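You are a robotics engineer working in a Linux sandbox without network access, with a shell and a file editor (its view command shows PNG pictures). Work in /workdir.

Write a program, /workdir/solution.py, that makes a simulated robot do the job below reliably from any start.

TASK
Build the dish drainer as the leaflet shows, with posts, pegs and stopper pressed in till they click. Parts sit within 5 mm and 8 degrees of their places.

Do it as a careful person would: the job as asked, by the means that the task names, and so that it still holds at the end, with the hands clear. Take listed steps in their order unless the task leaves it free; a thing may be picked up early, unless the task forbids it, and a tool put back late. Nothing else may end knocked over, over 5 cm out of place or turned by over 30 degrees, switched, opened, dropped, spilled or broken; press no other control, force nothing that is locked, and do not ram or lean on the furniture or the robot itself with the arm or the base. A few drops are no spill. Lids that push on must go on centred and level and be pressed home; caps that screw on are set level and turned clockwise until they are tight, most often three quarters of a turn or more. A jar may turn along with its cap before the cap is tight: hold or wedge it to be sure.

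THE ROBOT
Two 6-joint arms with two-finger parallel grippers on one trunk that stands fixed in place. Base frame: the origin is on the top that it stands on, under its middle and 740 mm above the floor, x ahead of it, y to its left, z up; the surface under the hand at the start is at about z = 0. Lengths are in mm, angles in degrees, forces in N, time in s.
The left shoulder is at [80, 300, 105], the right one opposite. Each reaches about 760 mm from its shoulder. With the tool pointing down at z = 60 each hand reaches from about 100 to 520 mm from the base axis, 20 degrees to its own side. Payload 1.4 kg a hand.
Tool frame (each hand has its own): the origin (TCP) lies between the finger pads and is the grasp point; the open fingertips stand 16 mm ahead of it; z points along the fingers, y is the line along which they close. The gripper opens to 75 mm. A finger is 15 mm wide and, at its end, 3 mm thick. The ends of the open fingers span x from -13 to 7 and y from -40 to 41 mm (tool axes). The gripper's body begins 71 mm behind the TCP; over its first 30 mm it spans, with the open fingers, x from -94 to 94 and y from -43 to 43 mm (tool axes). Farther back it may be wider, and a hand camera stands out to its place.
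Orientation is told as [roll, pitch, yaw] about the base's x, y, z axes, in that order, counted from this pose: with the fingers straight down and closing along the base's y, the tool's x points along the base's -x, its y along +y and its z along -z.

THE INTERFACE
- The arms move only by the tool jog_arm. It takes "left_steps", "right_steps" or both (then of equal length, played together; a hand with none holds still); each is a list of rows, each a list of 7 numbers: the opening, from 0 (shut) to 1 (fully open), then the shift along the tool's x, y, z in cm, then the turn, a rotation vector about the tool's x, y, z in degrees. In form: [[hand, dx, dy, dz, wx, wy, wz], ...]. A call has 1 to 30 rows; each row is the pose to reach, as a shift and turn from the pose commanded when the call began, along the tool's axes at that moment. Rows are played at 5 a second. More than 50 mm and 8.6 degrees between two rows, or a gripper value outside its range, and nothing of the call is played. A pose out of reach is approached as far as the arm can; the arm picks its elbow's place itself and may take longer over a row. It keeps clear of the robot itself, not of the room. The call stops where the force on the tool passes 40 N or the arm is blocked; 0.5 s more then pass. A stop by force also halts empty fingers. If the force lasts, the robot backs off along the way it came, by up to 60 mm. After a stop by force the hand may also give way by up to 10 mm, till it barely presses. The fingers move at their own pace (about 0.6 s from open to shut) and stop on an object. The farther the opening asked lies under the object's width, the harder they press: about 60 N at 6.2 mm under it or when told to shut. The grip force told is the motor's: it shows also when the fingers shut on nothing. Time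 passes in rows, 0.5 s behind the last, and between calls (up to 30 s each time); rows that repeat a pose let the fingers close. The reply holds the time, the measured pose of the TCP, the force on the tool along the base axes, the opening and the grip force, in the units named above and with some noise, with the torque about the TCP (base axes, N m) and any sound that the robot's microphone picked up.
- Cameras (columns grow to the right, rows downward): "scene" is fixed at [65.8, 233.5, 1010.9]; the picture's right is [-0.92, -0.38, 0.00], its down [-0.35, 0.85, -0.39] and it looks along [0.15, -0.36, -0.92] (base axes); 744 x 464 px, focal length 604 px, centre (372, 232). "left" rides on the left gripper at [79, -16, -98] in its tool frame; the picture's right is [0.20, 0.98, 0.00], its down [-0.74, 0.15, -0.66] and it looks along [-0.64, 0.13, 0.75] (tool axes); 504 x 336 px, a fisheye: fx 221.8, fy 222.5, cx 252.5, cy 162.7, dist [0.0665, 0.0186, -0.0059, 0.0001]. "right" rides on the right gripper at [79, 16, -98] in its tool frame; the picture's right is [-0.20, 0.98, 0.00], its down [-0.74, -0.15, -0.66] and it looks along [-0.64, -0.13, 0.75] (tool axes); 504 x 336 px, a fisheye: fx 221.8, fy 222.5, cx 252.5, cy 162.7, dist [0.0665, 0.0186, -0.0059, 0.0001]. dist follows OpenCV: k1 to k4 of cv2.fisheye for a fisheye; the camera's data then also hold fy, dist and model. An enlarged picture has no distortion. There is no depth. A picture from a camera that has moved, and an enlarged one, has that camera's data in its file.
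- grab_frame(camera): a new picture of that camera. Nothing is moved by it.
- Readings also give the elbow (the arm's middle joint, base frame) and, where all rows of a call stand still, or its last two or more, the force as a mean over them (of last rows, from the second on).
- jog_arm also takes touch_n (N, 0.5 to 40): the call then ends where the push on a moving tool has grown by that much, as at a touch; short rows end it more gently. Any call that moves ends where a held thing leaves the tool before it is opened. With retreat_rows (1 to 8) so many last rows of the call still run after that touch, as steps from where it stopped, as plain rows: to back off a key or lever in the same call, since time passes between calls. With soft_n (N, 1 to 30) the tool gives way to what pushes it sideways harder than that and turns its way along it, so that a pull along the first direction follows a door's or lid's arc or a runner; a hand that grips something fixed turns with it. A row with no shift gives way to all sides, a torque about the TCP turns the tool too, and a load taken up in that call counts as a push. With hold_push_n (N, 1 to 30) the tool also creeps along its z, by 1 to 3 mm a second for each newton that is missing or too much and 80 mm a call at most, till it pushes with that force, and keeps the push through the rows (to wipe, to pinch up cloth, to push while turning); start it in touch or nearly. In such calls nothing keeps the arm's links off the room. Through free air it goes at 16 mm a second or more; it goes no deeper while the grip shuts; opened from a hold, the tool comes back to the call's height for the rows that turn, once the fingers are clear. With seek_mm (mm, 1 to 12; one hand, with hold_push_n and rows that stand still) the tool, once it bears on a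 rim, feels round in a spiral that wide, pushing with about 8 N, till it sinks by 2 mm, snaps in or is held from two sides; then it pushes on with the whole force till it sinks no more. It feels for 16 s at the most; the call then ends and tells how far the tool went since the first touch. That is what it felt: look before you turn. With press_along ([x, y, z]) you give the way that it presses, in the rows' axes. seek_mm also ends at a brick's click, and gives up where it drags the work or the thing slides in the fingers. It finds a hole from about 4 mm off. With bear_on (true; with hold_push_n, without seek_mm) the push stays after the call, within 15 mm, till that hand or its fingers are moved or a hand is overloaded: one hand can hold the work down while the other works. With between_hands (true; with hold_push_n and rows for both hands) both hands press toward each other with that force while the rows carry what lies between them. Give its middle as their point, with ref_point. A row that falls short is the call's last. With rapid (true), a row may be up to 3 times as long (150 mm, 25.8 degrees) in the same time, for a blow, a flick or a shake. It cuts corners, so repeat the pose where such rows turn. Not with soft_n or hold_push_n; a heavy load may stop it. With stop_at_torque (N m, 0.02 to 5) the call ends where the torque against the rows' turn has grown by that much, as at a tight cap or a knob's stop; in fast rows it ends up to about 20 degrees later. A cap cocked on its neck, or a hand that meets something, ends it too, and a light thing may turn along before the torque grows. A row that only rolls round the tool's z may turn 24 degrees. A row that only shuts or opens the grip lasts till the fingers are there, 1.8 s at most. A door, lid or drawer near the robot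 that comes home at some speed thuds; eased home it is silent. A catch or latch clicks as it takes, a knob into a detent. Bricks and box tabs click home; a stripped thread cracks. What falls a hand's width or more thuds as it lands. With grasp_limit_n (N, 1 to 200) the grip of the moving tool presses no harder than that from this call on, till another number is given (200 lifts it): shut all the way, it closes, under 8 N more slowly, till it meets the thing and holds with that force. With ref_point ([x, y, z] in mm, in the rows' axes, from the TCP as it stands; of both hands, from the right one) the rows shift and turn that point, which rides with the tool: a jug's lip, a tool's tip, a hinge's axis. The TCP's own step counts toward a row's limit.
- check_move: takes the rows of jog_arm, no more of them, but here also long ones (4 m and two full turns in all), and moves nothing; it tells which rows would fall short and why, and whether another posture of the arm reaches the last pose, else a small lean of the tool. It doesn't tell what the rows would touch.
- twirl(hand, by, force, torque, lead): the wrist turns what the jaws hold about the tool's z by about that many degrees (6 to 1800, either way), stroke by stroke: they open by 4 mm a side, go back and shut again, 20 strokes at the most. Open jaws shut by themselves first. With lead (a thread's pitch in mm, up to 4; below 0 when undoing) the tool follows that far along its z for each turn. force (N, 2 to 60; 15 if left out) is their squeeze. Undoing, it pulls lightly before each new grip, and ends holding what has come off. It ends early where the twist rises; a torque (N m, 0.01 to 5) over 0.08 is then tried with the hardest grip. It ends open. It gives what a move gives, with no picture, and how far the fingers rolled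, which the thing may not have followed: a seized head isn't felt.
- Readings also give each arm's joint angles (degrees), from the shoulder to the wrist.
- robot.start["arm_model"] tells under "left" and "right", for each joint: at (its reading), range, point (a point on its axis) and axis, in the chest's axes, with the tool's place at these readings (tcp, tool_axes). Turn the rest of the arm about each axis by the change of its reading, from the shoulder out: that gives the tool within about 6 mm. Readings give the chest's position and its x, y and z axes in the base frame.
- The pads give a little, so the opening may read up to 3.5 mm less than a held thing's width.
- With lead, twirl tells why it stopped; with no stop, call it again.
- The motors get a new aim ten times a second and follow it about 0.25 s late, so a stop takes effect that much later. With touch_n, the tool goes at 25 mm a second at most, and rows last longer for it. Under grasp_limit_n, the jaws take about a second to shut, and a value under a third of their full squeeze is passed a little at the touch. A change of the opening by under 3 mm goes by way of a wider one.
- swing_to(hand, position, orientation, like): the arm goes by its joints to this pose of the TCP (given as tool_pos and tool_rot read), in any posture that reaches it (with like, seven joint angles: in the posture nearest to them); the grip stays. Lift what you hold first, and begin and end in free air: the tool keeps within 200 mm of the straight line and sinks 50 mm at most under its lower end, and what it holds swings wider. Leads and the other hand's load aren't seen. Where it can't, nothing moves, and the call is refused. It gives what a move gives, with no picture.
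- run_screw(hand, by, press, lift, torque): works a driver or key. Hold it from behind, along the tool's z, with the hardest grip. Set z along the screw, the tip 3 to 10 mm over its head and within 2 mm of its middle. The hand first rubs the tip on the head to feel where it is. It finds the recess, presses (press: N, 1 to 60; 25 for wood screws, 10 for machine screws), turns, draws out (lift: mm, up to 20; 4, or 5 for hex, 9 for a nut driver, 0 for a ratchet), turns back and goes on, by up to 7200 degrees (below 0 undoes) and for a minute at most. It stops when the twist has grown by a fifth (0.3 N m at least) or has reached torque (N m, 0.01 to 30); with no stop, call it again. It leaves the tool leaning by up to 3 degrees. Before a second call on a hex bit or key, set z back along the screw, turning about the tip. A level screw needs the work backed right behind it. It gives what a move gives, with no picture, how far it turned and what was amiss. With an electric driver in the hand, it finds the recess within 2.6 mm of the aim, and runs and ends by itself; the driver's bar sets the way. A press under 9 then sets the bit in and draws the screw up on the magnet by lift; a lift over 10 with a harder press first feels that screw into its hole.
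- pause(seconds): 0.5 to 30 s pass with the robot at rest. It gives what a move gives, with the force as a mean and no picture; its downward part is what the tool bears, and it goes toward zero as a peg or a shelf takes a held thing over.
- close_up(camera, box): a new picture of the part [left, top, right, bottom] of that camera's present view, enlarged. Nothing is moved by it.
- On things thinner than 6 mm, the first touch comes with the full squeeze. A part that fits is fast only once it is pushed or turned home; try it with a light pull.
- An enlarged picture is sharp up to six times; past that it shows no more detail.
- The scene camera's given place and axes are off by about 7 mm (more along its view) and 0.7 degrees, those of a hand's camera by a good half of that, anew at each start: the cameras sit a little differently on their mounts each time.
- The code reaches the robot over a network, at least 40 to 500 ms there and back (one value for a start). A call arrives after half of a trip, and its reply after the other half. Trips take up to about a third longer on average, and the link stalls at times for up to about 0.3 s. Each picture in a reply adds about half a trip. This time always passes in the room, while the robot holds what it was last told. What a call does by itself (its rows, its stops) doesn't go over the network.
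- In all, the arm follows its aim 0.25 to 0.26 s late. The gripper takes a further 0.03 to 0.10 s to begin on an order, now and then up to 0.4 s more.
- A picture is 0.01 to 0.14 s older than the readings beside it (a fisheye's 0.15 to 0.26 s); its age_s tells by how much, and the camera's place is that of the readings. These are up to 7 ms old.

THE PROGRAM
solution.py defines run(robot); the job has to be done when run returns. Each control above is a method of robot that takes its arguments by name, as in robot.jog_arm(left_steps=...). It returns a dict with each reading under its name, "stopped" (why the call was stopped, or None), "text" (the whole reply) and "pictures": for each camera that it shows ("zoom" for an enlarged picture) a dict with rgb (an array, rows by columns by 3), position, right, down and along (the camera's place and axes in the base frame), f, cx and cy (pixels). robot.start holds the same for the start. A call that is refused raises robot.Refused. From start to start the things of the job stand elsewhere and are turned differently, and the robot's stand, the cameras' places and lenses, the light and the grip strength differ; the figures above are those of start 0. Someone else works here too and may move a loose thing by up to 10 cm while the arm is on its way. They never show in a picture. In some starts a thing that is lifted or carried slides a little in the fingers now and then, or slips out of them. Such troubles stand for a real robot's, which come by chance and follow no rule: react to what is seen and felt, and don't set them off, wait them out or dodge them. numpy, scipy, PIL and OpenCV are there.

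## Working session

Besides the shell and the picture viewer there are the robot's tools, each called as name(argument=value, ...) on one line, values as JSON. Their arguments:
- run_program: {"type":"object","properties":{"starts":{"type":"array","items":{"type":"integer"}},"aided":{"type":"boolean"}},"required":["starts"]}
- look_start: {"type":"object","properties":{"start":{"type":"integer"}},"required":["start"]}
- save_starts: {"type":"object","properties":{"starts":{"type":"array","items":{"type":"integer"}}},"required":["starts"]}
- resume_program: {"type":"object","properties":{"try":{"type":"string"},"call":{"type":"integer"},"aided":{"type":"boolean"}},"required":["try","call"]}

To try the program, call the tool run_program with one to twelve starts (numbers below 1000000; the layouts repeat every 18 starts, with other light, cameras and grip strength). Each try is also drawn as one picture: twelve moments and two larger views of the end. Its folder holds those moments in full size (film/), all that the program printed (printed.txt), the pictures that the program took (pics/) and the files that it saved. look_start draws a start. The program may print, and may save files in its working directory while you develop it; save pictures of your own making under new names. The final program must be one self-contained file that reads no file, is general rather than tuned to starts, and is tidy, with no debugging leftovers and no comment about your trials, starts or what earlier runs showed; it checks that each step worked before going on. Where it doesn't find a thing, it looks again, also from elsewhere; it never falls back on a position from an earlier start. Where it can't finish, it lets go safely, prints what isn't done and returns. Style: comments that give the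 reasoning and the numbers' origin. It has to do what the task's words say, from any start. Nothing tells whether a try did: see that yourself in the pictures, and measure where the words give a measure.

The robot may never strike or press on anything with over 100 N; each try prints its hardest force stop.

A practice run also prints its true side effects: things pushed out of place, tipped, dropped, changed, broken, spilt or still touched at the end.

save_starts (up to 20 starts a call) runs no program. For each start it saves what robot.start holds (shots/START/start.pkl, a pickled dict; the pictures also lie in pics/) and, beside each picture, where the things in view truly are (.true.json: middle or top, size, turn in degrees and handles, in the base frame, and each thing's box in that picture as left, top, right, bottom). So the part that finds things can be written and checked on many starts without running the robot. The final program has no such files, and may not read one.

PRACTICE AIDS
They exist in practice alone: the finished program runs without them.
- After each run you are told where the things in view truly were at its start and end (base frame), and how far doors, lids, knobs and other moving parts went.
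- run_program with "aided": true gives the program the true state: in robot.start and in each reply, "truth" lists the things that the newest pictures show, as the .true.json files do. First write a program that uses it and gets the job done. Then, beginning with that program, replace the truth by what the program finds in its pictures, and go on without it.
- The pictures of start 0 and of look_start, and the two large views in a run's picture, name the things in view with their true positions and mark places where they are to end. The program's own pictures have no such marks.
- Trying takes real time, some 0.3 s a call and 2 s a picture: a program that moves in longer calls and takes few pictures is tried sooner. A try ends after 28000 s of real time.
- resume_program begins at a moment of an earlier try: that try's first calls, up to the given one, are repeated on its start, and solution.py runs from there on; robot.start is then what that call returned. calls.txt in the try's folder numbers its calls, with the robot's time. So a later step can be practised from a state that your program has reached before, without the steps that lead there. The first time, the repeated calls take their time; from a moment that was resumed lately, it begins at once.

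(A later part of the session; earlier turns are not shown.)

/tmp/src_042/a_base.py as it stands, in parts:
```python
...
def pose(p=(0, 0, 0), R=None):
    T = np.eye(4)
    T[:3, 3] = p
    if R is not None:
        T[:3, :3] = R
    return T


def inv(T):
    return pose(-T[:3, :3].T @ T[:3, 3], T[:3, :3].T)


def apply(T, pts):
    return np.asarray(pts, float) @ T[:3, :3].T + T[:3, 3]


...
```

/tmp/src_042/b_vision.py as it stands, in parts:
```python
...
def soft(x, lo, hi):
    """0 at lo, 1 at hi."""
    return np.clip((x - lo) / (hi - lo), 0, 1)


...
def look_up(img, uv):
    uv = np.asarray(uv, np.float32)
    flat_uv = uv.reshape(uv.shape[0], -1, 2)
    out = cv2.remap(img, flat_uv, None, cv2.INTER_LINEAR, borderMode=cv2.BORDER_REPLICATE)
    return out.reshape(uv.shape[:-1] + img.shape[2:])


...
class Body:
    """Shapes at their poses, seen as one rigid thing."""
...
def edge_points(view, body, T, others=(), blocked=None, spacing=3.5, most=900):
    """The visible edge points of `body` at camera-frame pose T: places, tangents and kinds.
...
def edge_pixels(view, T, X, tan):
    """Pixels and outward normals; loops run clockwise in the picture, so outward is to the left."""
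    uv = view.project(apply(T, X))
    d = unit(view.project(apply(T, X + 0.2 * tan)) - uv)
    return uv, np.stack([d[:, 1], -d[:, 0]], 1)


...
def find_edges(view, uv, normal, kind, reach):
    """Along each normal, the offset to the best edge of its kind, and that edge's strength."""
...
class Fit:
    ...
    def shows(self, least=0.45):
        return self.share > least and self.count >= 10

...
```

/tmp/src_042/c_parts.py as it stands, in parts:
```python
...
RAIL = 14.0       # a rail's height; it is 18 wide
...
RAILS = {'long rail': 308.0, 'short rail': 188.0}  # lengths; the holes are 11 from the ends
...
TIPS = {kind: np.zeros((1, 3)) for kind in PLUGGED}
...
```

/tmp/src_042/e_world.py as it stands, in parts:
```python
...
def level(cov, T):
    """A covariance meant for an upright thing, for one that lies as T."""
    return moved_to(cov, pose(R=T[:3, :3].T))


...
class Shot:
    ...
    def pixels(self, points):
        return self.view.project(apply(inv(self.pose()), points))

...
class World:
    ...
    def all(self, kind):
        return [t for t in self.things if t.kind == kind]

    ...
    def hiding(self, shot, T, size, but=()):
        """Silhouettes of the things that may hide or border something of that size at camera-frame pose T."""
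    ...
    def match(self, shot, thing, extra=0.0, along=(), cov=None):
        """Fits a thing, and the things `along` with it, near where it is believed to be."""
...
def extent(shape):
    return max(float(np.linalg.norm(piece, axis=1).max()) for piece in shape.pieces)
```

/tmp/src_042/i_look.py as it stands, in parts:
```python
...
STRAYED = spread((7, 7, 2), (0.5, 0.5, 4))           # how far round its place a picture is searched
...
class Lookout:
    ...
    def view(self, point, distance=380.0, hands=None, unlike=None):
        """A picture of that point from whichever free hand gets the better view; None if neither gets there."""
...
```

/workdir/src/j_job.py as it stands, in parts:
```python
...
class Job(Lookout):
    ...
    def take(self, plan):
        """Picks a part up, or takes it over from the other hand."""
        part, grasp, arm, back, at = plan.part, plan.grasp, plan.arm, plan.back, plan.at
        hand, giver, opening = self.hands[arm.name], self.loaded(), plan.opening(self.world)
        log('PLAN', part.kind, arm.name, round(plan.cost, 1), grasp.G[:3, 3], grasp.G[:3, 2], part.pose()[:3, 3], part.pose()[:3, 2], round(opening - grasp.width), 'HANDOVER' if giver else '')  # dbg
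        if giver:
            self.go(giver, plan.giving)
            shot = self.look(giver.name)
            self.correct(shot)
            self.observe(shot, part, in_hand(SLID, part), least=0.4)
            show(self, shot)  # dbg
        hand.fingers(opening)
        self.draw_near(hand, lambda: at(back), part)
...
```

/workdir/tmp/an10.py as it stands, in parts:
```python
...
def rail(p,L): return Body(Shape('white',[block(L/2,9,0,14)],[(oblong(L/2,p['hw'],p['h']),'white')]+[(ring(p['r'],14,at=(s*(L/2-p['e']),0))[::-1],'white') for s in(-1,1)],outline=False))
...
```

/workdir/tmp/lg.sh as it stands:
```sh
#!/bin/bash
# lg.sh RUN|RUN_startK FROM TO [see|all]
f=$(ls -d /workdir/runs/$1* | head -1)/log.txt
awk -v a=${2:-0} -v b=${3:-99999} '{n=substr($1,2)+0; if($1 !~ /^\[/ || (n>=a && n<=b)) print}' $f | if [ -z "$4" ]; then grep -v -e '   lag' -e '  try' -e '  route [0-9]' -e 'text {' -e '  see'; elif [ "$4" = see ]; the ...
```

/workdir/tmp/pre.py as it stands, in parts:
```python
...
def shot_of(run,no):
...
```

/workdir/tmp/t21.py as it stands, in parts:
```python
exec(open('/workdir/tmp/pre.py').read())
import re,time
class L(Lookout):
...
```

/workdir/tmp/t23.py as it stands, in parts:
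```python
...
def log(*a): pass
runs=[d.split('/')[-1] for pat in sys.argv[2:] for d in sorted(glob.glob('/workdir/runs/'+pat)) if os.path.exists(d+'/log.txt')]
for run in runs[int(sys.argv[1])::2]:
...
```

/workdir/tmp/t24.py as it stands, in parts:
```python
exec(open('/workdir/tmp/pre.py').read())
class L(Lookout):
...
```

```bash
cd /workdir && cat src/f_find.py; grep -n -i "rail" src/c_parts.py; cat tmp/pre.py; sed -n 1,118p src/e_world.py
```

```text
# ---------------------------------------------------------------- finding things
# A picture is laid flat onto the table, where a thing's footprint is sought by its colour. Each
# such guess then has to pass a fit of the thing's edges.

CELL = 3.0
GRID = np.stack(np.meshgrid(np.arange(-150, 750, CELL), np.arange(-900, 650, CELL), indexing='ij'), -1)
ON_TABLE = spread((40, 40, 0.2), (0.1, 0.1, 20))
LYING = spread((7, 7, 1), (0.7, 0.7, 6))
TUMBLED = spread((7, 7, 8), (9, 9, 8))
APART = spread(0.7, 0.3)  # how far two cameras disagree about a pose
CLOSE = 400.0  # from this near, a picture tells whether a part stands in a hole
LEAST_SHARE = {'leaflet': 0.5, 'rack': 0.45, 'holder': 0.42, 'long rail': 0.75, 'short rail': 0.75}


def from_above(shot, image, z):
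    """The image laid onto the level z; 0 where that level isn't seen, or only at a flat angle."""
    points = np.dstack([GRID, np.full(GRID.shape[:2], float(z))])
    steep = unit(points - shot.pose()[:3, 3])[..., 2] < -0.3
    return look_up(image.astype(np.float32), shot.pixels(points)) * (shot.shows(points) & steep)


def unexplained(world, shot, colour=None):
    """The pixels that neither the robot nor a known thing (of that colour, if one is given) accounts for."""
    mask = shot.blocked.astype(np.uint8)
    back = inv(shot.pose())
    robot = Shape('black', [apply(T, block(h[0] + r, h[1] + r, -h[2] - r, h[2] + r))
                            for T, h, r in FEET['left'] + FEET['right'] + MAST[1:]] + [turned((52, 0), (52, 40))])
    shapes = [(shape, T) for _, shape, T in world.standing() if colour is None or shape.colour in (colour, 'paper', 'blue')]
    for shape, T in shapes + [(robot, np.eye(4))]:
        for _, _, uv in silhouettes(shot.view, shape, back @ T):
            cv2.fillPoly(mask, [uv], 1, shift=4)
            cv2.polylines(mask, [uv], True, 1, 3, shift=4)
    return mask == 0


def colour_from_above(world, shot, colour, z, free):
    top = from_above(shot, shot.view.colour(colour) * free, z) * (GRID[..., 1] < world.left_edge())
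    if colour == 'white':  # the table may shine as brightly, so only brighter than its surroundings counts
        light = from_above(shot, shot.view.img.min(-1), z)
        around = cv2.medianBlur(np.clip(light * 100, 0, 255).astype(np.uint8), 27) / 100
        top *= soft(light / np.maximum(around, 0.4), 1.05, 1.3)
    return top.astype(np.float32)


def footprints(top, shape, rest=np.eye(4), most=3, span=180):
    """Poses at which the shape, resting so and seen from above, fills with the score in `top` and its border doesn't."""
    corners = [apply(rest, piece)[:, :2] for piece in shape.pieces]
    reach = int(max(np.linalg.norm(c, axis=1).max() for c in corners)) + 14
    plan = np.zeros((2 * reach + 1, 2 * reach + 1), np.uint8)  # 1 mm a pixel
    for c in corners:
        cv2.fillPoly(plan, [cv2.convexHull(np.round(c + reach).astype(np.int32))], 1)
    outside = cv2.distanceTransform(1 - plan, cv2.DIST_L2, 3) - cv2.distanceTransform(plan, cv2.DIST_L2, 3)
    n = int(reach / CELL)
    cells = np.stack(np.meshgrid(*[np.arange(-n, n + 1) * CELL] * 2, indexing='ij'), -1)
    best, best_yaw = np.zeros(top.shape, np.float32), np.zeros(top.shape)
    # From one turn to the next, the far ends move by a third of the shape's thickness.
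    for yaw in np.arange(0, span, np.clip(math.degrees(-0.65 * outside.min() / reach), 2, 6)):
        out = look_up(outside, cells @ rz(yaw)[:2, :2] + reach)
        inner, border = soft(out, 1, -2), soft(out, 1, 4) * soft(out, 12, 9)
        score = cv2.filter2D(top, -1, (inner / inner.sum() - 0.6 * border / border.sum()).astype(np.float32),
                             borderType=cv2.BORDER_CONSTANT)
        best_yaw[score > best] = yaw
        best = np.maximum(best, score)
    found, box = [], np.abs(np.vstack(corners)).max(0) + [0, 9]
    while len(found) < most and best.max() > 0.25:
        at = np.unravel_index(best.argmax(), best.shape)
        found.append(flat(*GRID[at], best_yaw[at]))
        best[(np.abs((GRID - GRID[at]) @ found[-1][:2, :2]) < box).all(-1)] = 0
    return found


def patches(shot, score, z, least, most):
    """Middles, on the level z, of the patches whose area as seen (mm²) lies between the bounds."""
    _, _, stats, middles = cv2.connectedComponentsWithStats((score > 0.5).astype(np.uint8))
    found = []
    for k in 1 + np.argsort(-stats[1:, cv2.CC_STAT_AREA])[:60]:
        p = shot.on_level(middles[k], z)
        area = stats[k, cv2.CC_STAT_AREA] * (np.linalg.norm(p - shot.pose()[:3, 3]) / shot.view.f[0]) ** 2
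        if least < area < most and -130 < p[0] < 720 and -900 < p[1] < 650:
            found.append(p)
    return found


def standing_poses(world, shot, kind, free):
    """Where this picture suggests a thing of that kind, standing on the table as it was laid out."""
    view, shape = shot.view, SHAPES[kind]
    if kind == 'leaflet':  # it stands behind the tray
        return [flat(world.tray.pose()[0, 3] + 135, world.tray.pose()[1, 3] + y) for y in (-120, -40, 40, 120)]
    if kind == 'cup':
        return [flat(p[0], p[1], yaw) for p in patches(shot, view.colour('pink') * free, 45, 900, 16000)[:2]
                for yaw in range(0, 180, 30)]
    if kind == 'stopper':
        return [flat(p[0], p[1]) for p in patches(shot, view.colour('black') * free, 22, 170, 1000)
                if world.right_edge() + 5 < p[1] < world.left_edge()][:8]
    if kind in RAILS:
        return footprints(colour_from_above(world, shot, 'white', RAIL, free), shape)
    if kind == 'rack':  # the hoops cut the wood into stripes
        top = cv2.morphologyEx(colour_from_above(world, shot, 'wood', 25, free), cv2.MORPH_CLOSE, np.ones((7, 7), np.uint8))
        return [T @ flat(x, 0) for T in footprints(top, shape, most=1) for x in (0, -30, 30)]
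    if kind in ('tray', 'holder'):
        colours, z = (['teal'], 12) if kind == 'tray' else (['wood', 'yellow', 'purple'], 21)
        top = sum(colour_from_above(world, shot, colour, z, free) for colour in colours)
        return [T @ flat(0, 0, turn) for T in footprints(top, shape, most=2) for turn in (0, 180)]
    return []


def fallen_poses(world, shot, kind, free):
    """Where this picture suggests a part of that kind that has toppled."""
    found = []
    for rest in FALLEN.get(kind, []):
        height = apply(rest, np.vstack(SHAPES[kind].pieces))[:, 2].max()
        top = colour_from_above(world, shot, SHAPES[kind].colour, 0.6 * height, free)
        found += [T @ flat(0, 0, turn) @ rest for T in footprints(top, SHAPES[kind], rest, 2, 360) for turn in (0, 180)]
    return found


def whole(world, shot, thing, T):
    """Whether enough of the thing is in sight at pose T to tell it from look-alikes."""
    if thing.kind in RAILS and T[2, 2] > 0.7:  # rails differ only in length: both holes must show, and white all between
        hole = TIPS[thing.kind][0, 0]
        points = apply(T, [[(x, 0, RAIL) for x in (-hole, *np.linspace(10 - hole, hole - 10, 40), hole)]])
        light = look_up(shot.view.img.min(-1), shot.pixels(points))[0]
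        dips = sorted([light[0] / light[2], light[-1] / light[-3]])  # a far hole is blurred and paler
        return bool(shot.shows(points).all() and dips[0] < 0.8 and dips[1] < 0.9
                    and (np.abs(np.diff(np.log(light[1:-1] + 0.05))) < 0.15).all())
    for part in world.standing_in(thing):  # a row of like parts also fits when it is off by one
        S = inv(shot.pose()) @ T @ part.relative()
        fit = refine(shot.view, Body(part.shape), S, S, spread(0.6, 1.5), (), shot.blocked, (2, 2))
        if fit.share < 0.2 and thing is not world.tray:
            return False
    corners = np.vstack(thing.shape.pieces)
    return shot.shows(apply(T, corners)).mean() > {'leaflet': 0.2, 'tray': 0.45}.get(thing.kind, 0.7)


def search_holes(world, shot, part):
    """A part that was dropped may have fallen into a hole or onto its pins."""
    doubt = IN_HOLE[part.kind] + spread((0, 0, 1.2), 0)  # a plug that hasn't clicked sits higher
    for board, seat in world.free_places(part):
        there = board.pose() @ seat
        if np.linalg.norm((there - part.last)[:2, 3]) < 50 and gap(there, shot.pose())[0] < CLOSE:
            part.put(board, seat, doubt)
            fit = world.match(shot, part)
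            log('  try hole', part.kind, there[:3, 3], round(fit.share, 2), fit.count)  # dbg
            if fit.share > 0.62 and fit.count >= 15:
                world.accept(shot, part, fit)
                part.home = board is world.tray and part.kind not in PLUGGED
                return True
            part.parent, part.local = None, None
    return False


def supposed(world, shot, thing, T, cov):
    """The fit of a thing that is supposed to be near pose T."""
    thing.put(None, T, 0 * cov)
    fit = world.match(shot, thing, along=world.standing_in(thing), cov=cov)
    there = shot.pose() @ fit.T
    if any(t is not thing and t.known and gap(t.pose(), there)[0] < 15 for t in world.all(thing.kind)):
        return Fit(fit.T)  # that is its twin
    return fit


def search(world, shot, thing):
    """Looks for a thing as it was laid out. A likely one that isn't in plain view is noted as a hint."""
    kind, best = thing.kind, None
    doubt = spread((30, 50, 3), (0.7, 1, 2)) if kind == 'leaflet' else spread((7, 7, 4), (0.7, 0.7, 6))
    for T in standing_poses(world, shot, kind, unexplained(world, shot)):
        fit = supposed(world, shot, thing, T, doubt)
        there, merit = shot.pose() @ fit.T, fit.count * fit.share ** 2
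        if fit.share > 0.4: log('  try', kind, T[:3, 3], '->', there[:3, 3], round(yaw_of(there)), round(fit.share, 2), fit.count)  # dbg
        if fit.share <= LEAST_SHARE.get(kind, 0.6) or fit.count < 9:
            continue
        if not whole(world, shot, thing, there):
            thing.hint = max(thing.hint, (merit, thing.middle(there)), key=lambda hint: hint[0])
        elif best is None or merit > best[0]:  # it stays flat on the table, whatever the camera's error makes of it
            best = merit, fit, flat(*there[:2, 3], yaw_of(there))
            if fit.share > 0.85 and kind not in ('cup', 'leaflet'):
                break
    thing.local = None
    if best is not None:
        thing.put(None, best[2], ON_TABLE)
        if kind != 'leaflet':  # only an obstacle, and not measured well enough to correct a camera
            world.accept(shot, thing, best[1])
    return thing.known


def rests(world, part, T):
    """Whether the part at pose T touches something and sinks into nothing."""
    balls = carried(T, part_balls(part.kind))
    solids = FEET['left'] + FEET['right'] + [s for t in world.known() if t is not part for s in placed(t.kind, t.pose())]
    return -4.5 < min((balls[:, 2] - balls[:, 3]).min(), solid_gaps(balls, solids).min()) < 7


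def cross_check(world, part, T, cov, shots):
    """Refines a supposed pose by each picture in turn. Returns it, its covariance, and how each picture fits it."""
    for shot in shots:
        fit = supposed(world, shot, part, T, cov + APART)
        if fit.shows():
            T, cov = shot.pose() @ fit.T, np.linalg.inv(np.linalg.inv(cov + APART) + fit.info)
    return T, cov, [supposed(world, shot, part, T, APART) for shot in shots]


def search_stray(world, shot, part):
    """Looks for a part that may lie in any way. One picture leaves that open, so two from different sides have to agree."""
    if search_holes(world, shot, part):
        return True
    kind, eye, free = part.kind, shot.pose()[:3, 3], unexplained(world, shot, part.shape.colour)
    poses = standing_poses(world, shot, kind, free) + fallen_poses(world, shot, kind, free)
    # It may lie on the table, which is likeliest, or on other things, or be about where it was.
    leads = [(T, level(LYING, T), 1.0) for T in poses] + [(part.last, level(TUMBLED, part.last), 0.85)]
    leads += [(pose((eye - T[:3, 3]) * 14 / eye[2]) @ T, level(TUMBLED, T), 0.85) for T in poses]
    shares = [fit.share * fit.shows(0.55) for fit in (supposed(world, shot, part, T, cov) for T, cov, _ in leads)]
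    fresh = [leads[k] for k in np.argsort([-s * lead[2] for s, lead in zip(shares, leads)])[:6] if shares[k]]
    shots, rated = [shot] + part.shots[:2], []
    for guess, doubt, favour in part.leads + fresh:
        T, cov, fits = cross_check(world, part, guess, doubt, shots)
        seen = [(s, fit) for s, fit in zip(shots, fits) if fit.total >= 10]
        if favour == 1:  # it stays on the table, whatever the cameras' errors make of it
            T = flat(*T[:2, 3], yaw_of(T @ inv(guess)), guess[2, 3]) @ pose(R=guess[:3, :3])
        if seen and rests(world, part, T) and not any(fit.denies() for fit in fits):
            sides = np.array([unit(s.pose()[:3, 3] - T[:3, 3]) for s, fit in seen if fit.shows(0.6)]).reshape(-1, 3)
            sure = (sides @ sides.T < 0.95).any() and any(whole(world, s, part, T) for s, _ in seen)
            rated.append((favour * np.mean([fit.share for _, fit in seen]) + 0.15 * sure, sure, cov, (T, doubt, favour)))
        log('  lead', kind, T[:3, 3], T[:3, 2], favour, [(round(fit.share, 2), fit.total) for fit in fits], rests(world, part, T), rated and rated[-1][3][0] is T and rated[-1][:2])  # dbg
    rated.sort(key=lambda option: -option[0])
    part.local, part.leads = None, [lead for merit, _, _, lead in rated[:3] if merit > 0.5]
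    if part.leads:
        merit, sure, cov, (T, _, _) = rated[0]
        part.shots, part.hint = [shot.frozen()] + part.shots, (merit, part.middle(T))
        if sure:
            part.put(None, T, cov + 2 * APART)
            part.shots, part.leads = [], []
    return part.known


def find_jars(world, shot):
    """The neighbouring kit's jars, by their blue lids."""
    for p in patches(shot, shot.view.colour('blue') * ~shot.blocked, JAR_LID, 1300, 6000):
        if p[0] < 600 and unit(p - shot.pose()[:3, 3])[2] < -0.5:
            world.jar_rays = world.rays_to([jar for jar in world.jars if np.linalg.norm(jar - p) > 50] + [p])


def find_wall(world, shot):
    """The table ends at a wall on the right, about along x. The wall is yellower than the table."""
    img = shot.view.img
    seen = from_above(shot, unexplained(world, shot) & (np.ptp(img, axis=-1) < 0.25 * img.max(-1)), 0) > 0.99
    warmth = from_above(shot, (img[..., 1] - img[..., 2]) / (img[..., 1] + 0.05), 0)
    rows = (GRID[:, 0, 0] > -60) & (GRID[:, 0, 0] < 600)
    x, y = GRID[rows, 0, 0] - 300, GRID[0, 3:-3, 1]
    both = (seen[:, :-6] & seen[:, 6:])[rows] & (y < BASES['right'][1] - 110)
    if world.jars:  # they stand in for the wall's foot where that is hidden
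        expected = np.median(world.jars, 0)[1] - BENCH
        world.wall_rays = world.rays_to([(100, expected + 5, 0), (500, expected + 5, 0)])
        both &= np.abs(y - expected) < 45
    steps = np.clip(warmth[:, :-6] - warmth[:, 6:], -0.05, 0.05)[rows] * both
    best = 0.02 if world.jars else 0.012  # a weaker step may be the table's own mottling
    for slope in np.linspace(-0.04, 0.04, 9):
        columns = np.clip(np.arange(len(y)) + np.round(slope * x / CELL).astype(int)[:, None], 0, len(y) - 1)
        step = np.take_along_axis(steps, columns, 1).sum(0) / (np.take_along_axis(both, columns, 1).sum(0) + 30)
        step *= 1 - 25 * slope ** 2  # a short piece of wall tells little about its direction
        if step.max() > best:
            best = step.max()
            middle = y[(np.abs(y - y[step.argmax()]) < 20) & (step > 0.7 * best)].mean()
            world.wall_rays = world.rays_to([(300 + d, middle + slope * d, 0) for d in (-200, 200)])
    log('  wall', world.wall, best, world.jars)  # dbg
14:SHOULDER = 61.0   # height of a seated post's shoulder, which carries the rails
16:RAIL = 14.0       # a rail's height; it is 18 wide
28:         + [('long rail', flat(0, y, 0, SHOULDER)) for y in (83, -83)]
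29:         + [('short rail', flat(x, 0, 90, SHOULDER + RAIL)) for x in (143, -143)])
32:         'long rail': PIN_TOP - SHOULDER, 'short rail': PIN_TOP - SHOULDER - RAIL}
34:RAILS = {'long rail': 308.0, 'short rail': 188.0}  # lengths; the holes are 11 from the ends
35:STEADY = ('cup', *RAILS)  # these can be stood on the table
39:TIPS.update({kind: np.array([[s * (length / 2 - 11), 0, 0] for s in (1, -1)]) for kind, length in RAILS.items()})
40:CATCH = {'stopper': 2.2, 'post': 2.2, 'peg': 2.2, 'hoop': 1.6, 'cup': 1.4, 'long rail': 2.3, 'short rail': 2.3}
45:IN_HOLE.update({kind: spread((0.6, 0.6, 0.4), (1.0, 0.3, 0.3)) for kind in RAILS})
58:    **dict.fromkeys(RAILS, [lying(9, RAIL / 2, rx(90))]),
89:def rail_shape(length, outline):
90:    holes = [ring(4.85, RAIL, at=(s * (length / 2 - 11), 0))[::-1] for s in (1, -1)]
91:    faces = [(oblong(length / 2, 8.95, RAIL), 'white')] + [(hole, 'bore') for hole in holes]
92:    return Shape('white', [block(length / 2, 9, 0, RAIL)], faces, outline)
95:def rolled_rail_shape(length):
96:    face = oblong(RAIL / 2, length / 2, 9, at=(RAIL / 2, 0))[:, [1, 2, 0]]
97:    return Shape('white', [block(length / 2, 9, 0, RAIL)], [(face, 'white')], outline=False, up=1)
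120:    **{kind: rail_shape(length, True) for kind, length in RAILS.items()},
121:    # On the table only a rail's upper face shows, as its sides are just as grey.
122:    **{'laid ' + kind: rail_shape(length, False) for kind, length in RAILS.items()},
123:    **{'rolled ' + kind: rolled_rail_shape(length) for kind, length in RAILS.items()},
176:    **{kind: [slab((0, 0, 7), (length / 2, 9, 7), 3)] for kind, length in RAILS.items()},
import glob
exec(''.join(open(f).read() for f in sorted(glob.glob('/workdir/src/*.py')))+open('/workdir/tmp/dev.py').read())
def truth(i):
    seen={}
    for c in ['scene','left','right']:
        for t in json.load(open(f'/workdir/shots/{i}/pics/000_{c}.true.json'))['things']: seen[(t['name'],tuple(t['centre']))]=t
    return list(seen.values())
def start(i): return pickle.load(open(f'/workdir/shots/{i}/start.pkl','rb'))
import types
_mod = types.ModuleType('sol'); sys.modules['sol'] = _mod
for _k, _v in list(globals().items()):
    if isinstance(_v, type) and _v.__module__ == __name__: _v.__module__ = 'sol'; setattr(_mod, _k, _v)
class U(pickle.Unpickler):
    def persistent_load(self, k): return None if k == 'robot' else SHAPES[k]
def undump(path): return U(open(path, 'rb')).load()
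def shot_of(run,no):
    d=glob.glob('/workdir/runs/%s*'%run)[0]
    w,name,pic,gain,aim=undump(d+'/st/shot%04d.pkl'%no)
    if pic['rgb'].ndim<3: pic['rgb']=cv2.imdecode(pic['rgb'],1)
    w.belief.P=w.belief.P.astype(float)+1e-9*np.eye(len(w.belief.P))*np.diag(w.belief.P)
    if 'jars' in w.__dict__:
        w.jar_rays=w.rays_to(w.__dict__.pop('jars')); y=w.__dict__.pop('wall'); w.wall_rays=w.rays_to([(100,y,0),(500,y,0)]) if y else []
    for t in w.things: t.__dict__.setdefault('given_up',False); t.__dict__.setdefault('home',False); t.__dict__.setdefault('leads',[]); t.__dict__.setdefault('shots',[])
    s=Shot(w,name,pic); 
    if np.abs(aim-np.eye(4)).max()>1e-9:
        fake=types.SimpleNamespace(view=types.SimpleNamespace(gain=gain,given=s.view.given@inv(aim))); s=Shot(w,name,pic,fake)
    s.no=no
    return w,s
def keep(*a): pass
def show(*a): pass
def mark(*a): pass
def brief(t): return t


# ---------------------------------------------------------------- what is known
# The joints' readings are off by degrees and the cameras by millimetres, while the holes leave
# about 2 mm. So one Kalman filter holds all unknowns (each arm's errors, the cameras' mounts,
# every thing's pose), and each picture corrects them together.

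class Belief:
    def __init__(self):
        self.x, self.P = np.zeros(0), np.zeros((0, 0))

    def add(self, cov):
        """New unknowns; returns their indices."""
        own = len(self.x) + np.arange(len(cov))
        self.x, self.P = np.r_[self.x, np.zeros(len(cov))], block_diag(self.P, cov)
        return own

    def fade(self, own, keep, cov):
        """Keeps a share of what is known about these unknowns and adds doubt."""
        self.x[own] *= keep
        self.P[own] *= np.reshape(keep, (-1, 1))
        self.P[:, own] *= keep
        self.P[np.ix_(own, own)] += cov

    def slope(self, model, used, x):
        """The pose that `model` gives for x, and how it moves with each of the unknowns used."""
        T, J = model(x), np.zeros((6, len(x)))
        for i in used:
            y = x.copy()
            y[i] += 1e-5
            J[:, i] = twist(T, model(y)) / 1e-5
        return T, J

    def update(self, model, used, fit):
        """Takes in a fit of the pose that `model` predicts; iterated, as first guesses are far off."""
        # Lens and shape models are good to about 0.15 mm and 0.05 degrees, however many edges match.
        thin = np.linalg.inv(np.eye(6) + fit.info @ spread(0.15, 0.05))
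        info, pull, x = thin @ fit.info, thin @ fit.pull, self.x
        for _ in range(4):
            T, J = self.slope(model, used, x)
            gain = self.P @ J.T @ np.linalg.inv(np.eye(6) + info @ J @ self.P @ J.T)
            last, x = x, self.x + gain @ (pull - info @ (twist(fit.T, T) + J @ (self.x - x)))
            if np.abs(J @ (x - last) * [1, 1, 1, 200, 200, 200]).max() < 1.0:
                break
        P = self.P - gain @ info @ J @ self.P
        self.x, self.P = x, (P + P.T) / 2


class Thing:
    """Sits at `local` in its parent's frame (the base frame without one), nudged by six unknowns."""

    def __init__(self, belief, kind, parent=None, local=None, cov=np.eye(6)):
        self.belief, self.kind = belief, kind
        self.own = belief.add(cov)
        self.parent, self.local = parent, local
        self.hint = 0.0, None  # while it is sought: how likely a place is, and the place
        self.last = None       # its pose when it was lost; from then on it may lie in any way
        self.leads, self.shots = [], []  # the poses in which it may lie, and the pictures that suggest them
        self.home = False      # it sits in its seat and needs nothing more
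        self.given_up = False  # a whole search didn't find it

    def put(self, parent, local, cov):
        self.parent, self.local = parent, local
        self.belief.fade(self.own, 0.0, 0.0)
        self.loosen(cov)

    def loosen(self, cov):
        """Adds doubt. A round part's spin can't be seen and doesn't matter, so it is held still."""
        free = np.r_[np.ones(5), self.kind not in PLUGGED]
        self.belief.fade(self.own, 1.0, cov * np.outer(free, free))

    def lose(self):
        self.last = self.pose()
        self.hint, self.leads, self.shots = (0.1, self.middle(self.last) * [1, 1, 0]), [], []
        self.parent, self.local, self.home = None, None, False

    def middle(self, T):
        return apply(T, np.vstack(self.shape.pieces)).mean(0)

    @property
    def shape(self):
        state = 'sunk ' if isinstance(self.parent, Thing) else ''
        if self.parent is None and self.known:
            state = 'laid ' if self.local[2, 2] > 0.7 else 'rolled ' if self.local[2, 1] > 0.7 else ''
        return SHAPES.get(state + self.kind, SHAPES[self.kind])

    @property
    def astray(self):
        return self.last is not None and self.kind in FALLEN

    @property
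    def known(self):
        return self.local is not None and (not isinstance(self.parent, Thing) or self.parent.known)

    def relative(self, x=None):
        return nudged(self.local, (self.belief.x if x is None else x)[self.own])

    def pose(self, x=None):
        return self.relative(x) if self.parent is None else self.parent.pose(x) @ self.relative(x)

    def unknowns(self):
        return self.own if self.parent is None else np.r_[self.own, self.parent.unknowns()]


def level(cov, T):
    """A covariance meant for an upright thing, for one that lies as T."""
    return moved_to(cov, pose(R=T[:3, :3].T))


class Arm:
    """An arm's readings and its errors. True angles = read angles + offset + sag + play + slack."""

    # Degrees, as hand pictures of the tray show them. Sag is per 100 mm of the hand's lever; play
    # counts against the last motion; slack is what is left over and changes with every move.
    OFFSET = [1.0, 1.0, 1.2, 2.0, 2.0, 2.0]
    SAG, SAG_DOUBT = [0, 0.05, 0.05, 0.8, 0.9, 0.2], [0.01, 0.15, 0.25, 0.4, 0.4, 0.3]
    PLAY, PLAY_DOUBT = [-0.13, 0, 0, -0.03, -0.08, -0.05], [0.06, 0.03, 0.03, 0.05, 0.05, 0.04]
    SLACK = [0.08, 0.04, 0.04, 0.07, 0.07, 0.09]
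```

```bash
cd /workdir && export OMP_NUM_THREADS=1 OPENBLAS_NUM_THREADS=1; nproc; ls runs/042_start164/st | grep -c shot; cat > tmp/t30.py <<'E'
exec(open('/workdir/tmp/pre.py').read())
import re, multiprocessing as mp
def log(*a): pass
def bores(w,s,rail,fit):
    others=w.hiding(s,fit.T,extent(rail.shape),[rail])
    X,tan,kind=edge_points(s.view,Body(rail.shape),fit.T,others,s.blocked)
    m=kind=='bore'
    if not m.any(): return 0,0
    uv,n=edge_pixels(s.view,fit.T,X[m],tan[m])
    off,p=find_edges(s.view,uv,n,kind[m],2)
    return int(((np.abs(off)<0.9)&(soft(p,0.015,0.07)>0.3)).sum()),int(m.sum())
def dips(s,rail,T):
    hole=TIPS[rail.kind][0,0]; out=[]
    for sg in (1,-1):
        pts=apply(T,[[(sg*x,0,RAIL) for x in (hole,hole-10,hole-20)]])
        if s.shows(pts).all():
            l=look_up(s.view.img.min(-1),s.pixels(pts))[0]; out.append((round(float(l[0]/l[1]),2),round(float(l[1]/l[2]),2),int(np.linalg.norm(pts[0,0]-s.pose()[:3,3]))))
    return out
def job(a):
    run,no,kind=a
    try: w,s=shot_of(run,no)
    except Exception as e: return a,'ERR '+str(e)[:50]
    rails=[r for r in w.all(kind) if r.known and r.parent is None]
    if not rails or not s.arm: return a,'none'
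    tcp=s.arm.pose()[:3,3]
    r=min(rails,key=lambda r: np.abs(apply(inv(r.pose()),tcp))[1]+max(np.abs(apply(inv(r.pose()),tcp))[0]-RAILS[kind]/2,0))
    fit=w.match(s,r,level(STRAYED,r.pose()))
    return a,(round(fit.share,2),fit.total,bores(w,s,r,fit),dips(s,r,s.pose()@fit.T),round(r.pose()[2,2],1))
todo=[]
for d in sorted(glob.glob('/workdir/runs/04[012]_*')+glob.glob('/workdir/runs/03[67]_*')):
    kind=None
    if not os.path.exists(d+'/log.txt'): continue
    for l in open(d+'/log.txt'):
        m=re.match(r'\[(\d+) \d+\] PLAN (long rail|short rail|\w+)',l)
        if m: kind=m[2] if 'HANDOVER' not in l else None
        m=re.match(r'\[(\d+) \d+\]  pre ',l)
        if m and kind in RAILS: todo.append((os.path.basename(d),int(m[1]),kind))
print(len(todo))
with mp.Pool(6) as p:
    for a,r in p.imap(job,todo): print(a,r)
E
sed -i 's/^import re, /import os, re, /' tmp/t30.py; time python3 tmp/t30.py > tmp/t30.txt; wc -l tmp/t30.txt; head -40 tmp/t30.txt
```

```text
1
291
251 tmp/t30.txt
250
('036_start126', 306, 'long rail') (1.0, 167, (11, 11), [(0.66, 0.95, 264)], np.float64(1.0))
('036_start126', 327, 'long rail') (0.9, 197, (12, 12), [(0.31, 1.02, 259)], np.float64(1.0))
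('036_start126', 349, 'short rail') (0.99, 98, (16, 16), [(0.44, 0.85, 154), (0.66, 0.97, 302)], np.float64(1.0))
('036_start126', 390, 'short rail') (0.97, 149, (18, 18), [(0.32, 1.02, 261), (0.25, 1.04, 132)], np.float64(1.0))
('036_start127', 345, 'long rail') (0.96, 236, (14, 14), [(0.6, 0.96, 256)], np.float64(1.0))
('036_start127', 366, 'long rail') (1.0, 205, (12, 12), [(0.37, 0.99, 265)], np.float64(1.0))
('036_start127', 388, 'short rail') (0.96, 136, (16, 16), [(0.39, 1.0, 282), (0.27, 1.02, 143)], np.float64(1.0))
('036_start127', 483, 'short rail') ERR [Errno 2] No such file or directory: '/workdir/run
('036_start128', 307, 'long rail') (0.94, 116, (9, 9), [(0.19, 1.0, 160)], np.float64(1.0))
('036_start128', 335, 'long rail') (1.0, 196, (13, 13), [(0.22, 1.0, 244)], np.float64(1.0))
('036_start128', 356, 'short rail') (1.0, 134, (16, 16), [(0.47, 0.99, 286), (0.47, 1.06, 148)], np.float64(1.0))
('036_start128', 378, 'short rail') (1.0, 146, (18, 18), [(0.5, 1.03, 128), (0.55, 0.99, 271)], np.float64(1.0))
('036_start129', 288, 'long rail') (1.0, 146, (0, 0), [], np.float64(1.0))
('036_start129', 313, 'long rail') (0.99, 197, (10, 11), [(0.54, 1.0, 267)], np.float64(1.0))
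('036_start129', 336, 'short rail') (0.9, 135, (8, 16), [(0.87, 0.97, 283), (0.52, 1.0, 147)], np.float64(1.0))
('036_start129', 357, 'short rail') (0.96, 112, (10, 14), [(0.3, 1.04, 159)], np.float64(1.0))
('036_start134', 333, 'long rail') (0.98, 228, (10, 12), [(0.71, 0.91, 270)], np.float64(1.0))
('036_start134', 354, 'long rail') (1.0, 204, (12, 12), [(0.5, 0.99, 266)], np.float64(1.0))
('036_start134', 376, 'short rail') (1.0, 133, (15, 16), [(0.42, 0.96, 144), (0.74, 0.95, 294)], np.float64(1.0))
('036_start134', 395, 'short rail') (1.0, 142, (18, 18), [(0.34, 1.01, 144), (0.5, 0.99, 271)], np.float64(1.0))
('036_start136', 329, 'long rail') (0.99, 213, (12, 12), [(0.62, 0.95, 283)], np.float64(1.0))
('036_start136', 352, 'long rail') (0.99, 92, (7, 7), [(0.38, 0.89, 135)], np.float64(1.0))
('036_start136', 354, 'long rail') (1.0, 86, (6, 6), [(0.32, 0.97, 146)], np.float64(1.0))
('036_start136', 378, 'short rail') (0.99, 91, (14, 15), [(0.85, 0.93, 312), (0.3, 0.99, 155)], np.float64(1.0))
('036_start136', 399, 'short rail') (0.98, 123, (11, 14), [(0.84, 0.91, 295), (0.24, 1.0, 133)], np.float64(1.0))
('036_start138', 330, 'long rail') (0.97, 205, (12, 12), [(0.48, 0.97, 276)], np.float64(1.0))
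('036_start138', 351, 'long rail') (0.99, 194, (10, 11), [(0.43, 0.99, 267)], np.float64(1.0))
('036_start138', 374, 'short rail') (1.0, 95, (16, 16), [(0.6, 0.92, 299), (0.49, 0.82, 152)], np.float64(1.0))
('036_start138', 394, 'short rail') (0.98, 152, (18, 18), [(0.36, 0.99, 129), (0.38, 1.0, 255)], np.float64(1.0))
('036_start140', 379, 'long rail') (0.89, 219, (11, 11), [(0.66, 0.93, 287)], np.float64(1.0))
('036_start140', 406, 'long rail') (0.93, 191, (10, 10), [(0.28, 1.0, 284)], np.float64(1.0))
('036_start140', 430, 'short rail') (0.9, 144, (22, 22), [(0.63, 0.98, 244), (0.42, 1.01, 95)], np.float64(1.0))
('036_start140', 448, 'short rail') (0.94, 141, (18, 18), [(0.36, 0.98, 144), (0.38, 1.01, 274)], np.float64(1.0))
('036_start143', 298, 'long rail') (1.0, 132, (3, 3), [], np.float64(1.0))
('036_start143', 323, 'long rail') (1.0, 188, (11, 11), [(0.25, 1.02, 248)], np.float64(1.0))
('036_start143', 344, 'short rail') (0.99, 131, (16, 16), [(0.58, 0.98, 291), (0.48, 1.07, 154)], np.float64(1.0))
('036_start143', 362, 'short rail') (1.0, 146, (18, 18), [(0.44, 0.97, 137), (0.48, 0.99, 266)], np.float64(1.0))
('036_start95', 337, 'long rail') (0.93, 134, (9, 9), [(0.23, 1.0, 157)], np.float64(1.0))
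('036_start95', 366, 'long rail') (0.93, 186, (11, 11), [(0.2, 1.0, 248)], np.float64(1.0))
real	0m27.171s
user	0m50.839s
sys	0m1.984s
```

```bash
cd /workdir && tmp/lg.sh 042_start170 0 60 | cut -c1-200; echo ...; tmp/lg.sh 042_start170 268 320 | cut -c1-200; grep -n "PLAN\|MARK" runs/042_start170/log.txt | cut -c1-150 | head -70
```

```text
[0 0]   wall [array([ 100., -447.,    0.]), array([ 500., -447.,    0.])] 0.02516158834680334 []
[8 39]   wall [array([ 100., -447.,    0.]), array([ 500., -447.,    0.])] 0.038540191650390625 [array([489.33, 344.38, 105.  ]), array([406.46, 346.32, 105.  ])]
[13 83] PLAN stopper left 9.0 [ 0.  0. 38.] [-0.34  0.   -0.94] [184.2  316.64  -0.  ] [-0. -0.  1.] 12 
[14 86]  near 4.4 18.2
[17 99] TROUBLE not where it was: stopper
[17 99] MARK trouble
[29 131]   lead stopper [251.84 362.13  13.06] [-0.8  -0.59 -0.15] 1.0 [(0.86, 22)] True (np.float64(0.8636363636363636), np.False_)
[29 131]   lead stopper [249.98 359.92  26.68] [-0.81 -0.57 -0.15] 0.85 [(0.91, 23)] False False
[29 131]   lead stopper [227.15 344.83  38.  ] [ 0.  0. -1.] 1.0 [(0.71, 17)] True (np.float64(0.7058823529411765), np.False_)
[29 131]   lead stopper [227.15 344.83  38.  ] [-0. -0. -1.] 1.0 [(0.71, 17)] True (np.float64(0.7058823529411765), np.False_)
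[29 131]   lead stopper [219.91 340.84  13.06] [ 0.74  0.65 -0.15] 1.0 [(0.71, 17)] True (np.float64(0.7058823529411765), np.False_)
[29 131]   lead stopper [228.04 345.54   0.  ] [0. 0. 1.] 1.0 [(0.71, 17)] True (np.float64(0.7058823529411765), np.False_)
[29 131]  look at [238.02 351.94  10.49] ['stopper']
[32 146]   lead stopper [252.05 359.78  13.06] [-0.8  -0.58 -0.15] 1.0 [(0.94, 32), (0.81, 21)] True (np.float64(0.8735119047619048), np.False_)
[32 146]   lead stopper [228.18 341.67  38.  ] [ 0.  0. -1.] 1.0 [(0.52, 29), (0.47, 19)] True (np.float64(0.49546279491833034), np.False_)
[32 146]   lead stopper [228.18 341.73  38.  ] [-0. -0. -1.] 1.0 [(0.52, 29), (0.42, 19)] True (np.float64(0.4691470054446461), np.False_)
[32 146]   lead stopper [251.98 359.85  13.06] [-0.8  -0.58 -0.15] 1.0 [(0.94, 31), (0.81, 21)] True (np.float64(0.8725038402457757), np.False_)
[32 146]   lead stopper [251.79 359.94  13.06] [-0.8  -0.58 -0.15] 1.0 [(0.94, 31), (0.81, 21)] True (np.float64(0.8725038402457757), np.False_)
[32 146]   lead stopper [250.27 354.28  24.83] [-0.8  -0.58 -0.16] 0.85 [(0.94, 33), (0.09, 22)] False False
[32 146]   lead stopper [251.66 359.53  13.34] [-0.8  -0.58 -0.14] 0.85 [(0.94, 32), (0.81, 21)] True (np.float64(0.742485119047619), np.False_)
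[32 147]   lead stopper [237.19 338.29  46.71] [-0.32  0.01 -0.95] 0.85 [(0.69, 29), (0.15, 20)] False False
[32 147]   lead stopper [237.32 338.21  47.66] [-0.33  0.   -0.95] 0.85 [(0.72, 29), (0.16, 19)] False False
[32 147]  look at [238.1  349.76  10.49] ['stopper']
[35 166]   lead stopper [251.46 358.05  13.06] [-0.8  -0.58 -0.15] 1.0 [(0.52, 23), (1.0, 32), (0.18, 22)] True []
[35 166]   lead stopper [251.45 358.05  13.06] [-0.8  -0.58 -0.15] 1.0 [(0.55, 22), (1.0, 33), (0.18, 22)] True []
[35 166]   lead stopper [251.45 358.01  13.06] [-0.8  -0.58 -0.15] 1.0 [(0.55, 22), (1.0, 32), (0.18, 22)] True []
[35 166]   lead stopper [251.45 358.2   13.06] [-0.8  -0.58 -0.15] 1.0 [(0.48, 23), (1.0, 33), (0.18, 22)] True []
[35 166]   lead stopper [251.81 357.51  16.78] [-0.8  -0.58 -0.17] 0.85 [(0.35, 23), (0.91, 33), (0.18, 22)] True []
[35 166]  look at [336. 279.  10.] ['stopper']
[38 185]   lead stopper [252.02 358.87  13.06] [-0.79 -0.59 -0.15] 1.0 [(0.96, 27), (0.97, 31), (0.24, 21)] True []
[38 185]   lead stopper [252.13 359.76  11.78] [-0.8  -0.59 -0.13] 0.85 [(0.93, 28), (0.97, 32), (0.81, 21)] True (np.float64(0.9169394841269841), True)
[38 189] PLAN stopper left 47.8 [ 9.86  0.   35.69] [-0.87  0.   -0.5 ] [252.13 359.76  11.78] [-0.8  -0.59 -0.13] 10 
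[39 196]  near 4.2 16.4
[41 212]  pre [ 0.34 -3.1  -0.66  0.18 -0.46 -0.37]
[42 221]  at [-0.08 -0.43  2.68 -0.21 -0.43 -0.69] [ -5.4 -10.   18.4]
[43 227]  at [-2.12 -1.81  3.81 -0.22 -1.1  -1.15] [-5.4 -9.  24.7]
[44 235]  at [-1.32 -2.14  3.49 -0.13 -0.92 -1.07] [-5.2 -9.9 18.5]
[45 237]  shut 14.1 [ 0.67 -0.42  1.75 -0.15 -0.2  -0.57] [-1.4 -4.6  9.8]
[46 241] PLAN stopper right 5.6 [6.  0.  2.5] [-1.  0. -0.] [254.62 357.86  37.88] [-0.81 -0.57 -0.14] 10 HANDOVER
[50 267]  near 4.5 37.4
[53 287]  pre [-0.57  2.43 -2.59 -0.34  1.06 -1.37]
[54 295]  at [-0.06 -1.54  0.17  0.32  0.03  0.36] [-3.5 -2.4  0.9]
[55 298]  shut 8.7 [ 0.53  0.82 -0.02  0.09  0.09 -0.35] [-1.7 -1.4  0.1]
[57 304] PLAN stopper left 4.5 [ 0.  0. 38.] [ 0.47  0.   -0.88] [377.69  33.05 187.61] [-0.94  0.27  0.2 ] 12 HANDOVER
...
[268 1000]  aim  [[1.5, -0.0, 21.8]]
[269 1002]  tips [[1.3, 0.1, 21.8]] 1.08
[270 1007]  sunk [[-0.6, -0.2, 8.6]] [ 2.  -5.4  1. ]
[271 1010]  pushed [[-0.9, -0.7, 0.0]] [ 0.2 -3.1  6. ] True
[271 1010]  in [[-0.9, -0.7, 0.0]] [ 0.2 -3.1  6. ] True
[274 1014] MARK done 8 post
[275 1016] PLAN post left 1.2 [ 0.  0. 44.] [ 0.34  0.   -0.94] [463.78 257.58   6.92] [ 0. -0.  1.] 17 
[276 1017]  near 1.7 20.5
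[279 1026] TROUBLE not where it was: post
[279 1026] MARK trouble
[291 1043]   lead post [463.78 258.39   6.41] [ 0. -0.  1.] 0.85 [(0.86, 29)] False []
[291 1044]  look at [463.67 258.55   0.  ] ['post']
[294 1051] PLAN post left 2.0 [ 0.  0. 44.] [ 0.47  0.   -0.88] [464.1  258.45   6.83] [ 0.   -0.01  1.  ] 16 
[295 1052]  near 1.5 19.6
[297 1058]  pre [-1.39 -1.02 -0.64 -0.1  -0.09  0.1 ]
[298 1063]  at [ 1.47  0.79  0.39  0.05  0.07 -0.07] [-1.8  0.3  0.4]
[299 1065]  shut 14.7 [ 1.26  0.42 -0.39 -0.09 -0.04  0.01] [ 0.8 -1.8  5.5]
[300 1067]  put cost [0.]
[300 1067]  near 1.7 14.0
[302 1076]  tips [[-1.7, 1.0, 28.5]] 1.68
[306 1091]  aside [[-2.0, 1.4, 27.9]] 0.43 True
[307 1094]  aim  [[-1.8, -0.3, 15.5]]
[308 1097]  tips [[-1.9, -0.9, 15.6]] 0.51
[309 1101]  aim  [[1.3, -0.8, 19.1]]
[310 1103]  tips [[1.1, -0.9, 19.0]] 0.52
[311 1107]  sunk [[0.7, 0.3, 9.1]] [ 0.1 -0.5  2.7]
[312 1111]  pushed [[0.6, 0.5, -0.2]] [-6.9  1.5  2.8] True
[312 1111]  in [[0.6, 0.5, -0.2]] [-6.9  1.5  2.8] True
[315 1117] MARK done 9 post
[316 1120] PLAN post left 1.8 [ 0.  0. 44.] [ 0.47  0.   -0.88] [507.44 252.38   6.81] [ 0.   -0.01  1.  ] 14 
[317 1122]  near 1.6 19.2
[320 1131]  pre [-2.02 -1.83 -0.33 -0.08 -0.25  0.13]
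52:[13 83] PLAN stopper left 9.0 [ 0.  0. 38.] [-0.34  0.   -0.94] [184.2  316.64  -0.  ] [-0. -0.  1.] 12 
58:[17 99] MARK trouble
110:[38 189] PLAN stopper left 47.8 [ 9.86  0.   35.69] [-0.87  0.   -0.5 ] [252.13 359.76  11.78] [-0.8  -0.59 -0.13] 10 
125:[46 241] PLAN stopper right 5.6 [6.  0.  2.5] [-1.  0. -0.] [254.62 357.86  37.88] [-0.81 -0.57 -0.14] 10 HANDOVER
146:[57 304] PLAN stopper left 4.5 [ 0.  0. 38.] [ 0.47  0.   -0.88] [377.69  33.05 187.61] [-0.94  0.27  0.2 ] 12 HANDOVER
193:[82 406] MARK done 0 stopper
194:[83 409] PLAN hoop right 2.1 [ 0.  0. 74.] [ 0.    0.34 -0.94] [ 241.32 -364.56    7.08] [0. 0. 1.] 14 
262:[120 540] MARK done 1 hoop
263:[121 543] PLAN hoop right 3.4 [ 0.  0. 74.] [ 0.    0.34 -0.94] [ 271.74 -358.57    7.39] [0. 0. 1.] 18 
301:[143 613] MARK done 2 hoop
302:[144 616] PLAN hoop right 3.1 [ 0.  0. 74.] [ 0.    0.34 -0.94] [ 307.03 -348.41    7.25] [0. 0. 1.] 18 
339:[165 678] MARK done 3 hoop
340:[166 681] PLAN hoop right 3.1 [ 0.  0. 74.] [ 0.    0.34 -0.94] [ 341.88 -338.57    7.11] [0. 0. 1.] 18 
381:[189 753] MARK done 4 hoop
382:[190 756] PLAN hoop right 3.4 [ 0.  0. 74.] [ 0.    0.34 -0.94] [ 376.57 -329.4     6.94] [0.   0.01 1.  ] 18 
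415:[209 816] MARK done 5 hoop
416:[210 819] PLAN hoop right 4.3 [ 0.  0. 74.] [-0.25  0.17 -0.95] [ 411.28 -318.09    6.82] [0.   0.01 1.  ] 18 
465:[234 887] MARK done 6 hoop
466:[235 890] PLAN post right 5.8 [ 0.  0. 44.] [ 0.77  0.   -0.64] [376.42 269.56   7.1 ] [ 0. -0.  1.] 18 
497:[254 951] MARK done 7 post
498:[255 953] PLAN post left 3.0 [ 0.  0. 44.] [ 0.57  0.   -0.82] [418.95 263.91   7.1 ] [ 0. -0.  1.] 13 
529:[274 1014] MARK done 8 post
530:[275 1016] PLAN post left 1.2 [ 0.  0. 44.] [ 0.34  0.   -0.94] [463.78 257.58   6.92] [ 0. -0.  1.] 17 
537:[279 1026] MARK trouble
560:[294 1051] PLAN post left 2.0 [ 0.  0. 44.] [ 0.47  0.   -0.88] [464.1  258.45   6.83] [ 0.   -0.01  1.  ] 16 
599:[315 1117] MARK done 9 post
600:[316 1120] PLAN post left 1.8 [ 0.  0. 44.] [ 0.47  0.   -0.88] [507.44 252.38   6.81] [ 0.   -0.01  1.  ] 14 
627:[332 1171] MARK done 10 post
628:[333 1173] PLAN peg left 4.7 [ 0.  0. 86.] [ 0.67  0.   -0.74] [551.78 247.2    6.54] [ 0.   -0.01  1.  ] 18 
664:[354 1236] MARK done 11 peg
665:[355 1238] PLAN peg left 2.2 [ 0.  0. 68.] [ 0.47  0.   -0.88] [596.08 240.13   6.3 ] [ 0.   -0.01  1.  ] 18 
692:[373 1294] MARK done 12 peg
693:[374 1298] PLAN cup right 2.9 [ 0.  0. 74.] [ 0.  0. -1.] [  71.29 -138.29    0.14] [ 0. -0.  1.] 18 
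729:[394 1364] MARK done 13 cup
730:[395 1367] PLAN cup right 6.4 [-21.5   0.   79. ] [ 0.    0.21 -0.98] [ 144.35 -359.14    0.07] [ 0. -0.  1.] 14 
817:[443 1559] MARK done 14 cup
818:[444 1565] PLAN long rail right 4.2 [13.9   0.   19.55] [ 0.57  0.   -0.82] [183.71 -22.95   0.07] [0. 0. 1.] 18 
865:[469 1635] MARK done 15 long rail
866:[470 1641] PLAN long rail right 2.3 [ 0.   0.  19.9] [ 0.21  0.   -0.98] [265.84 -42.89  -0.08] [-0.  0.  1.] 18 
904:[490 1703] MARK done 16 long rail
905:[491 1706] PLAN short rail right 4.1 [-79.     0.    20.06] [ 0.41  0.   -0.91] [420.93 121.81  -0.32] [ 0. -0.  1.] 12 
944:[511 1757] MARK done 17 short rail
945:[512 1760] PLAN short rail left 1.9 [-50.27   0.    19.9 ] [ 0.21  0.   -0.98] [323.03 191.04  -0.09] [ 0. -0.  1.] 18 
981:[531 1809] MARK done 18 short rail
```

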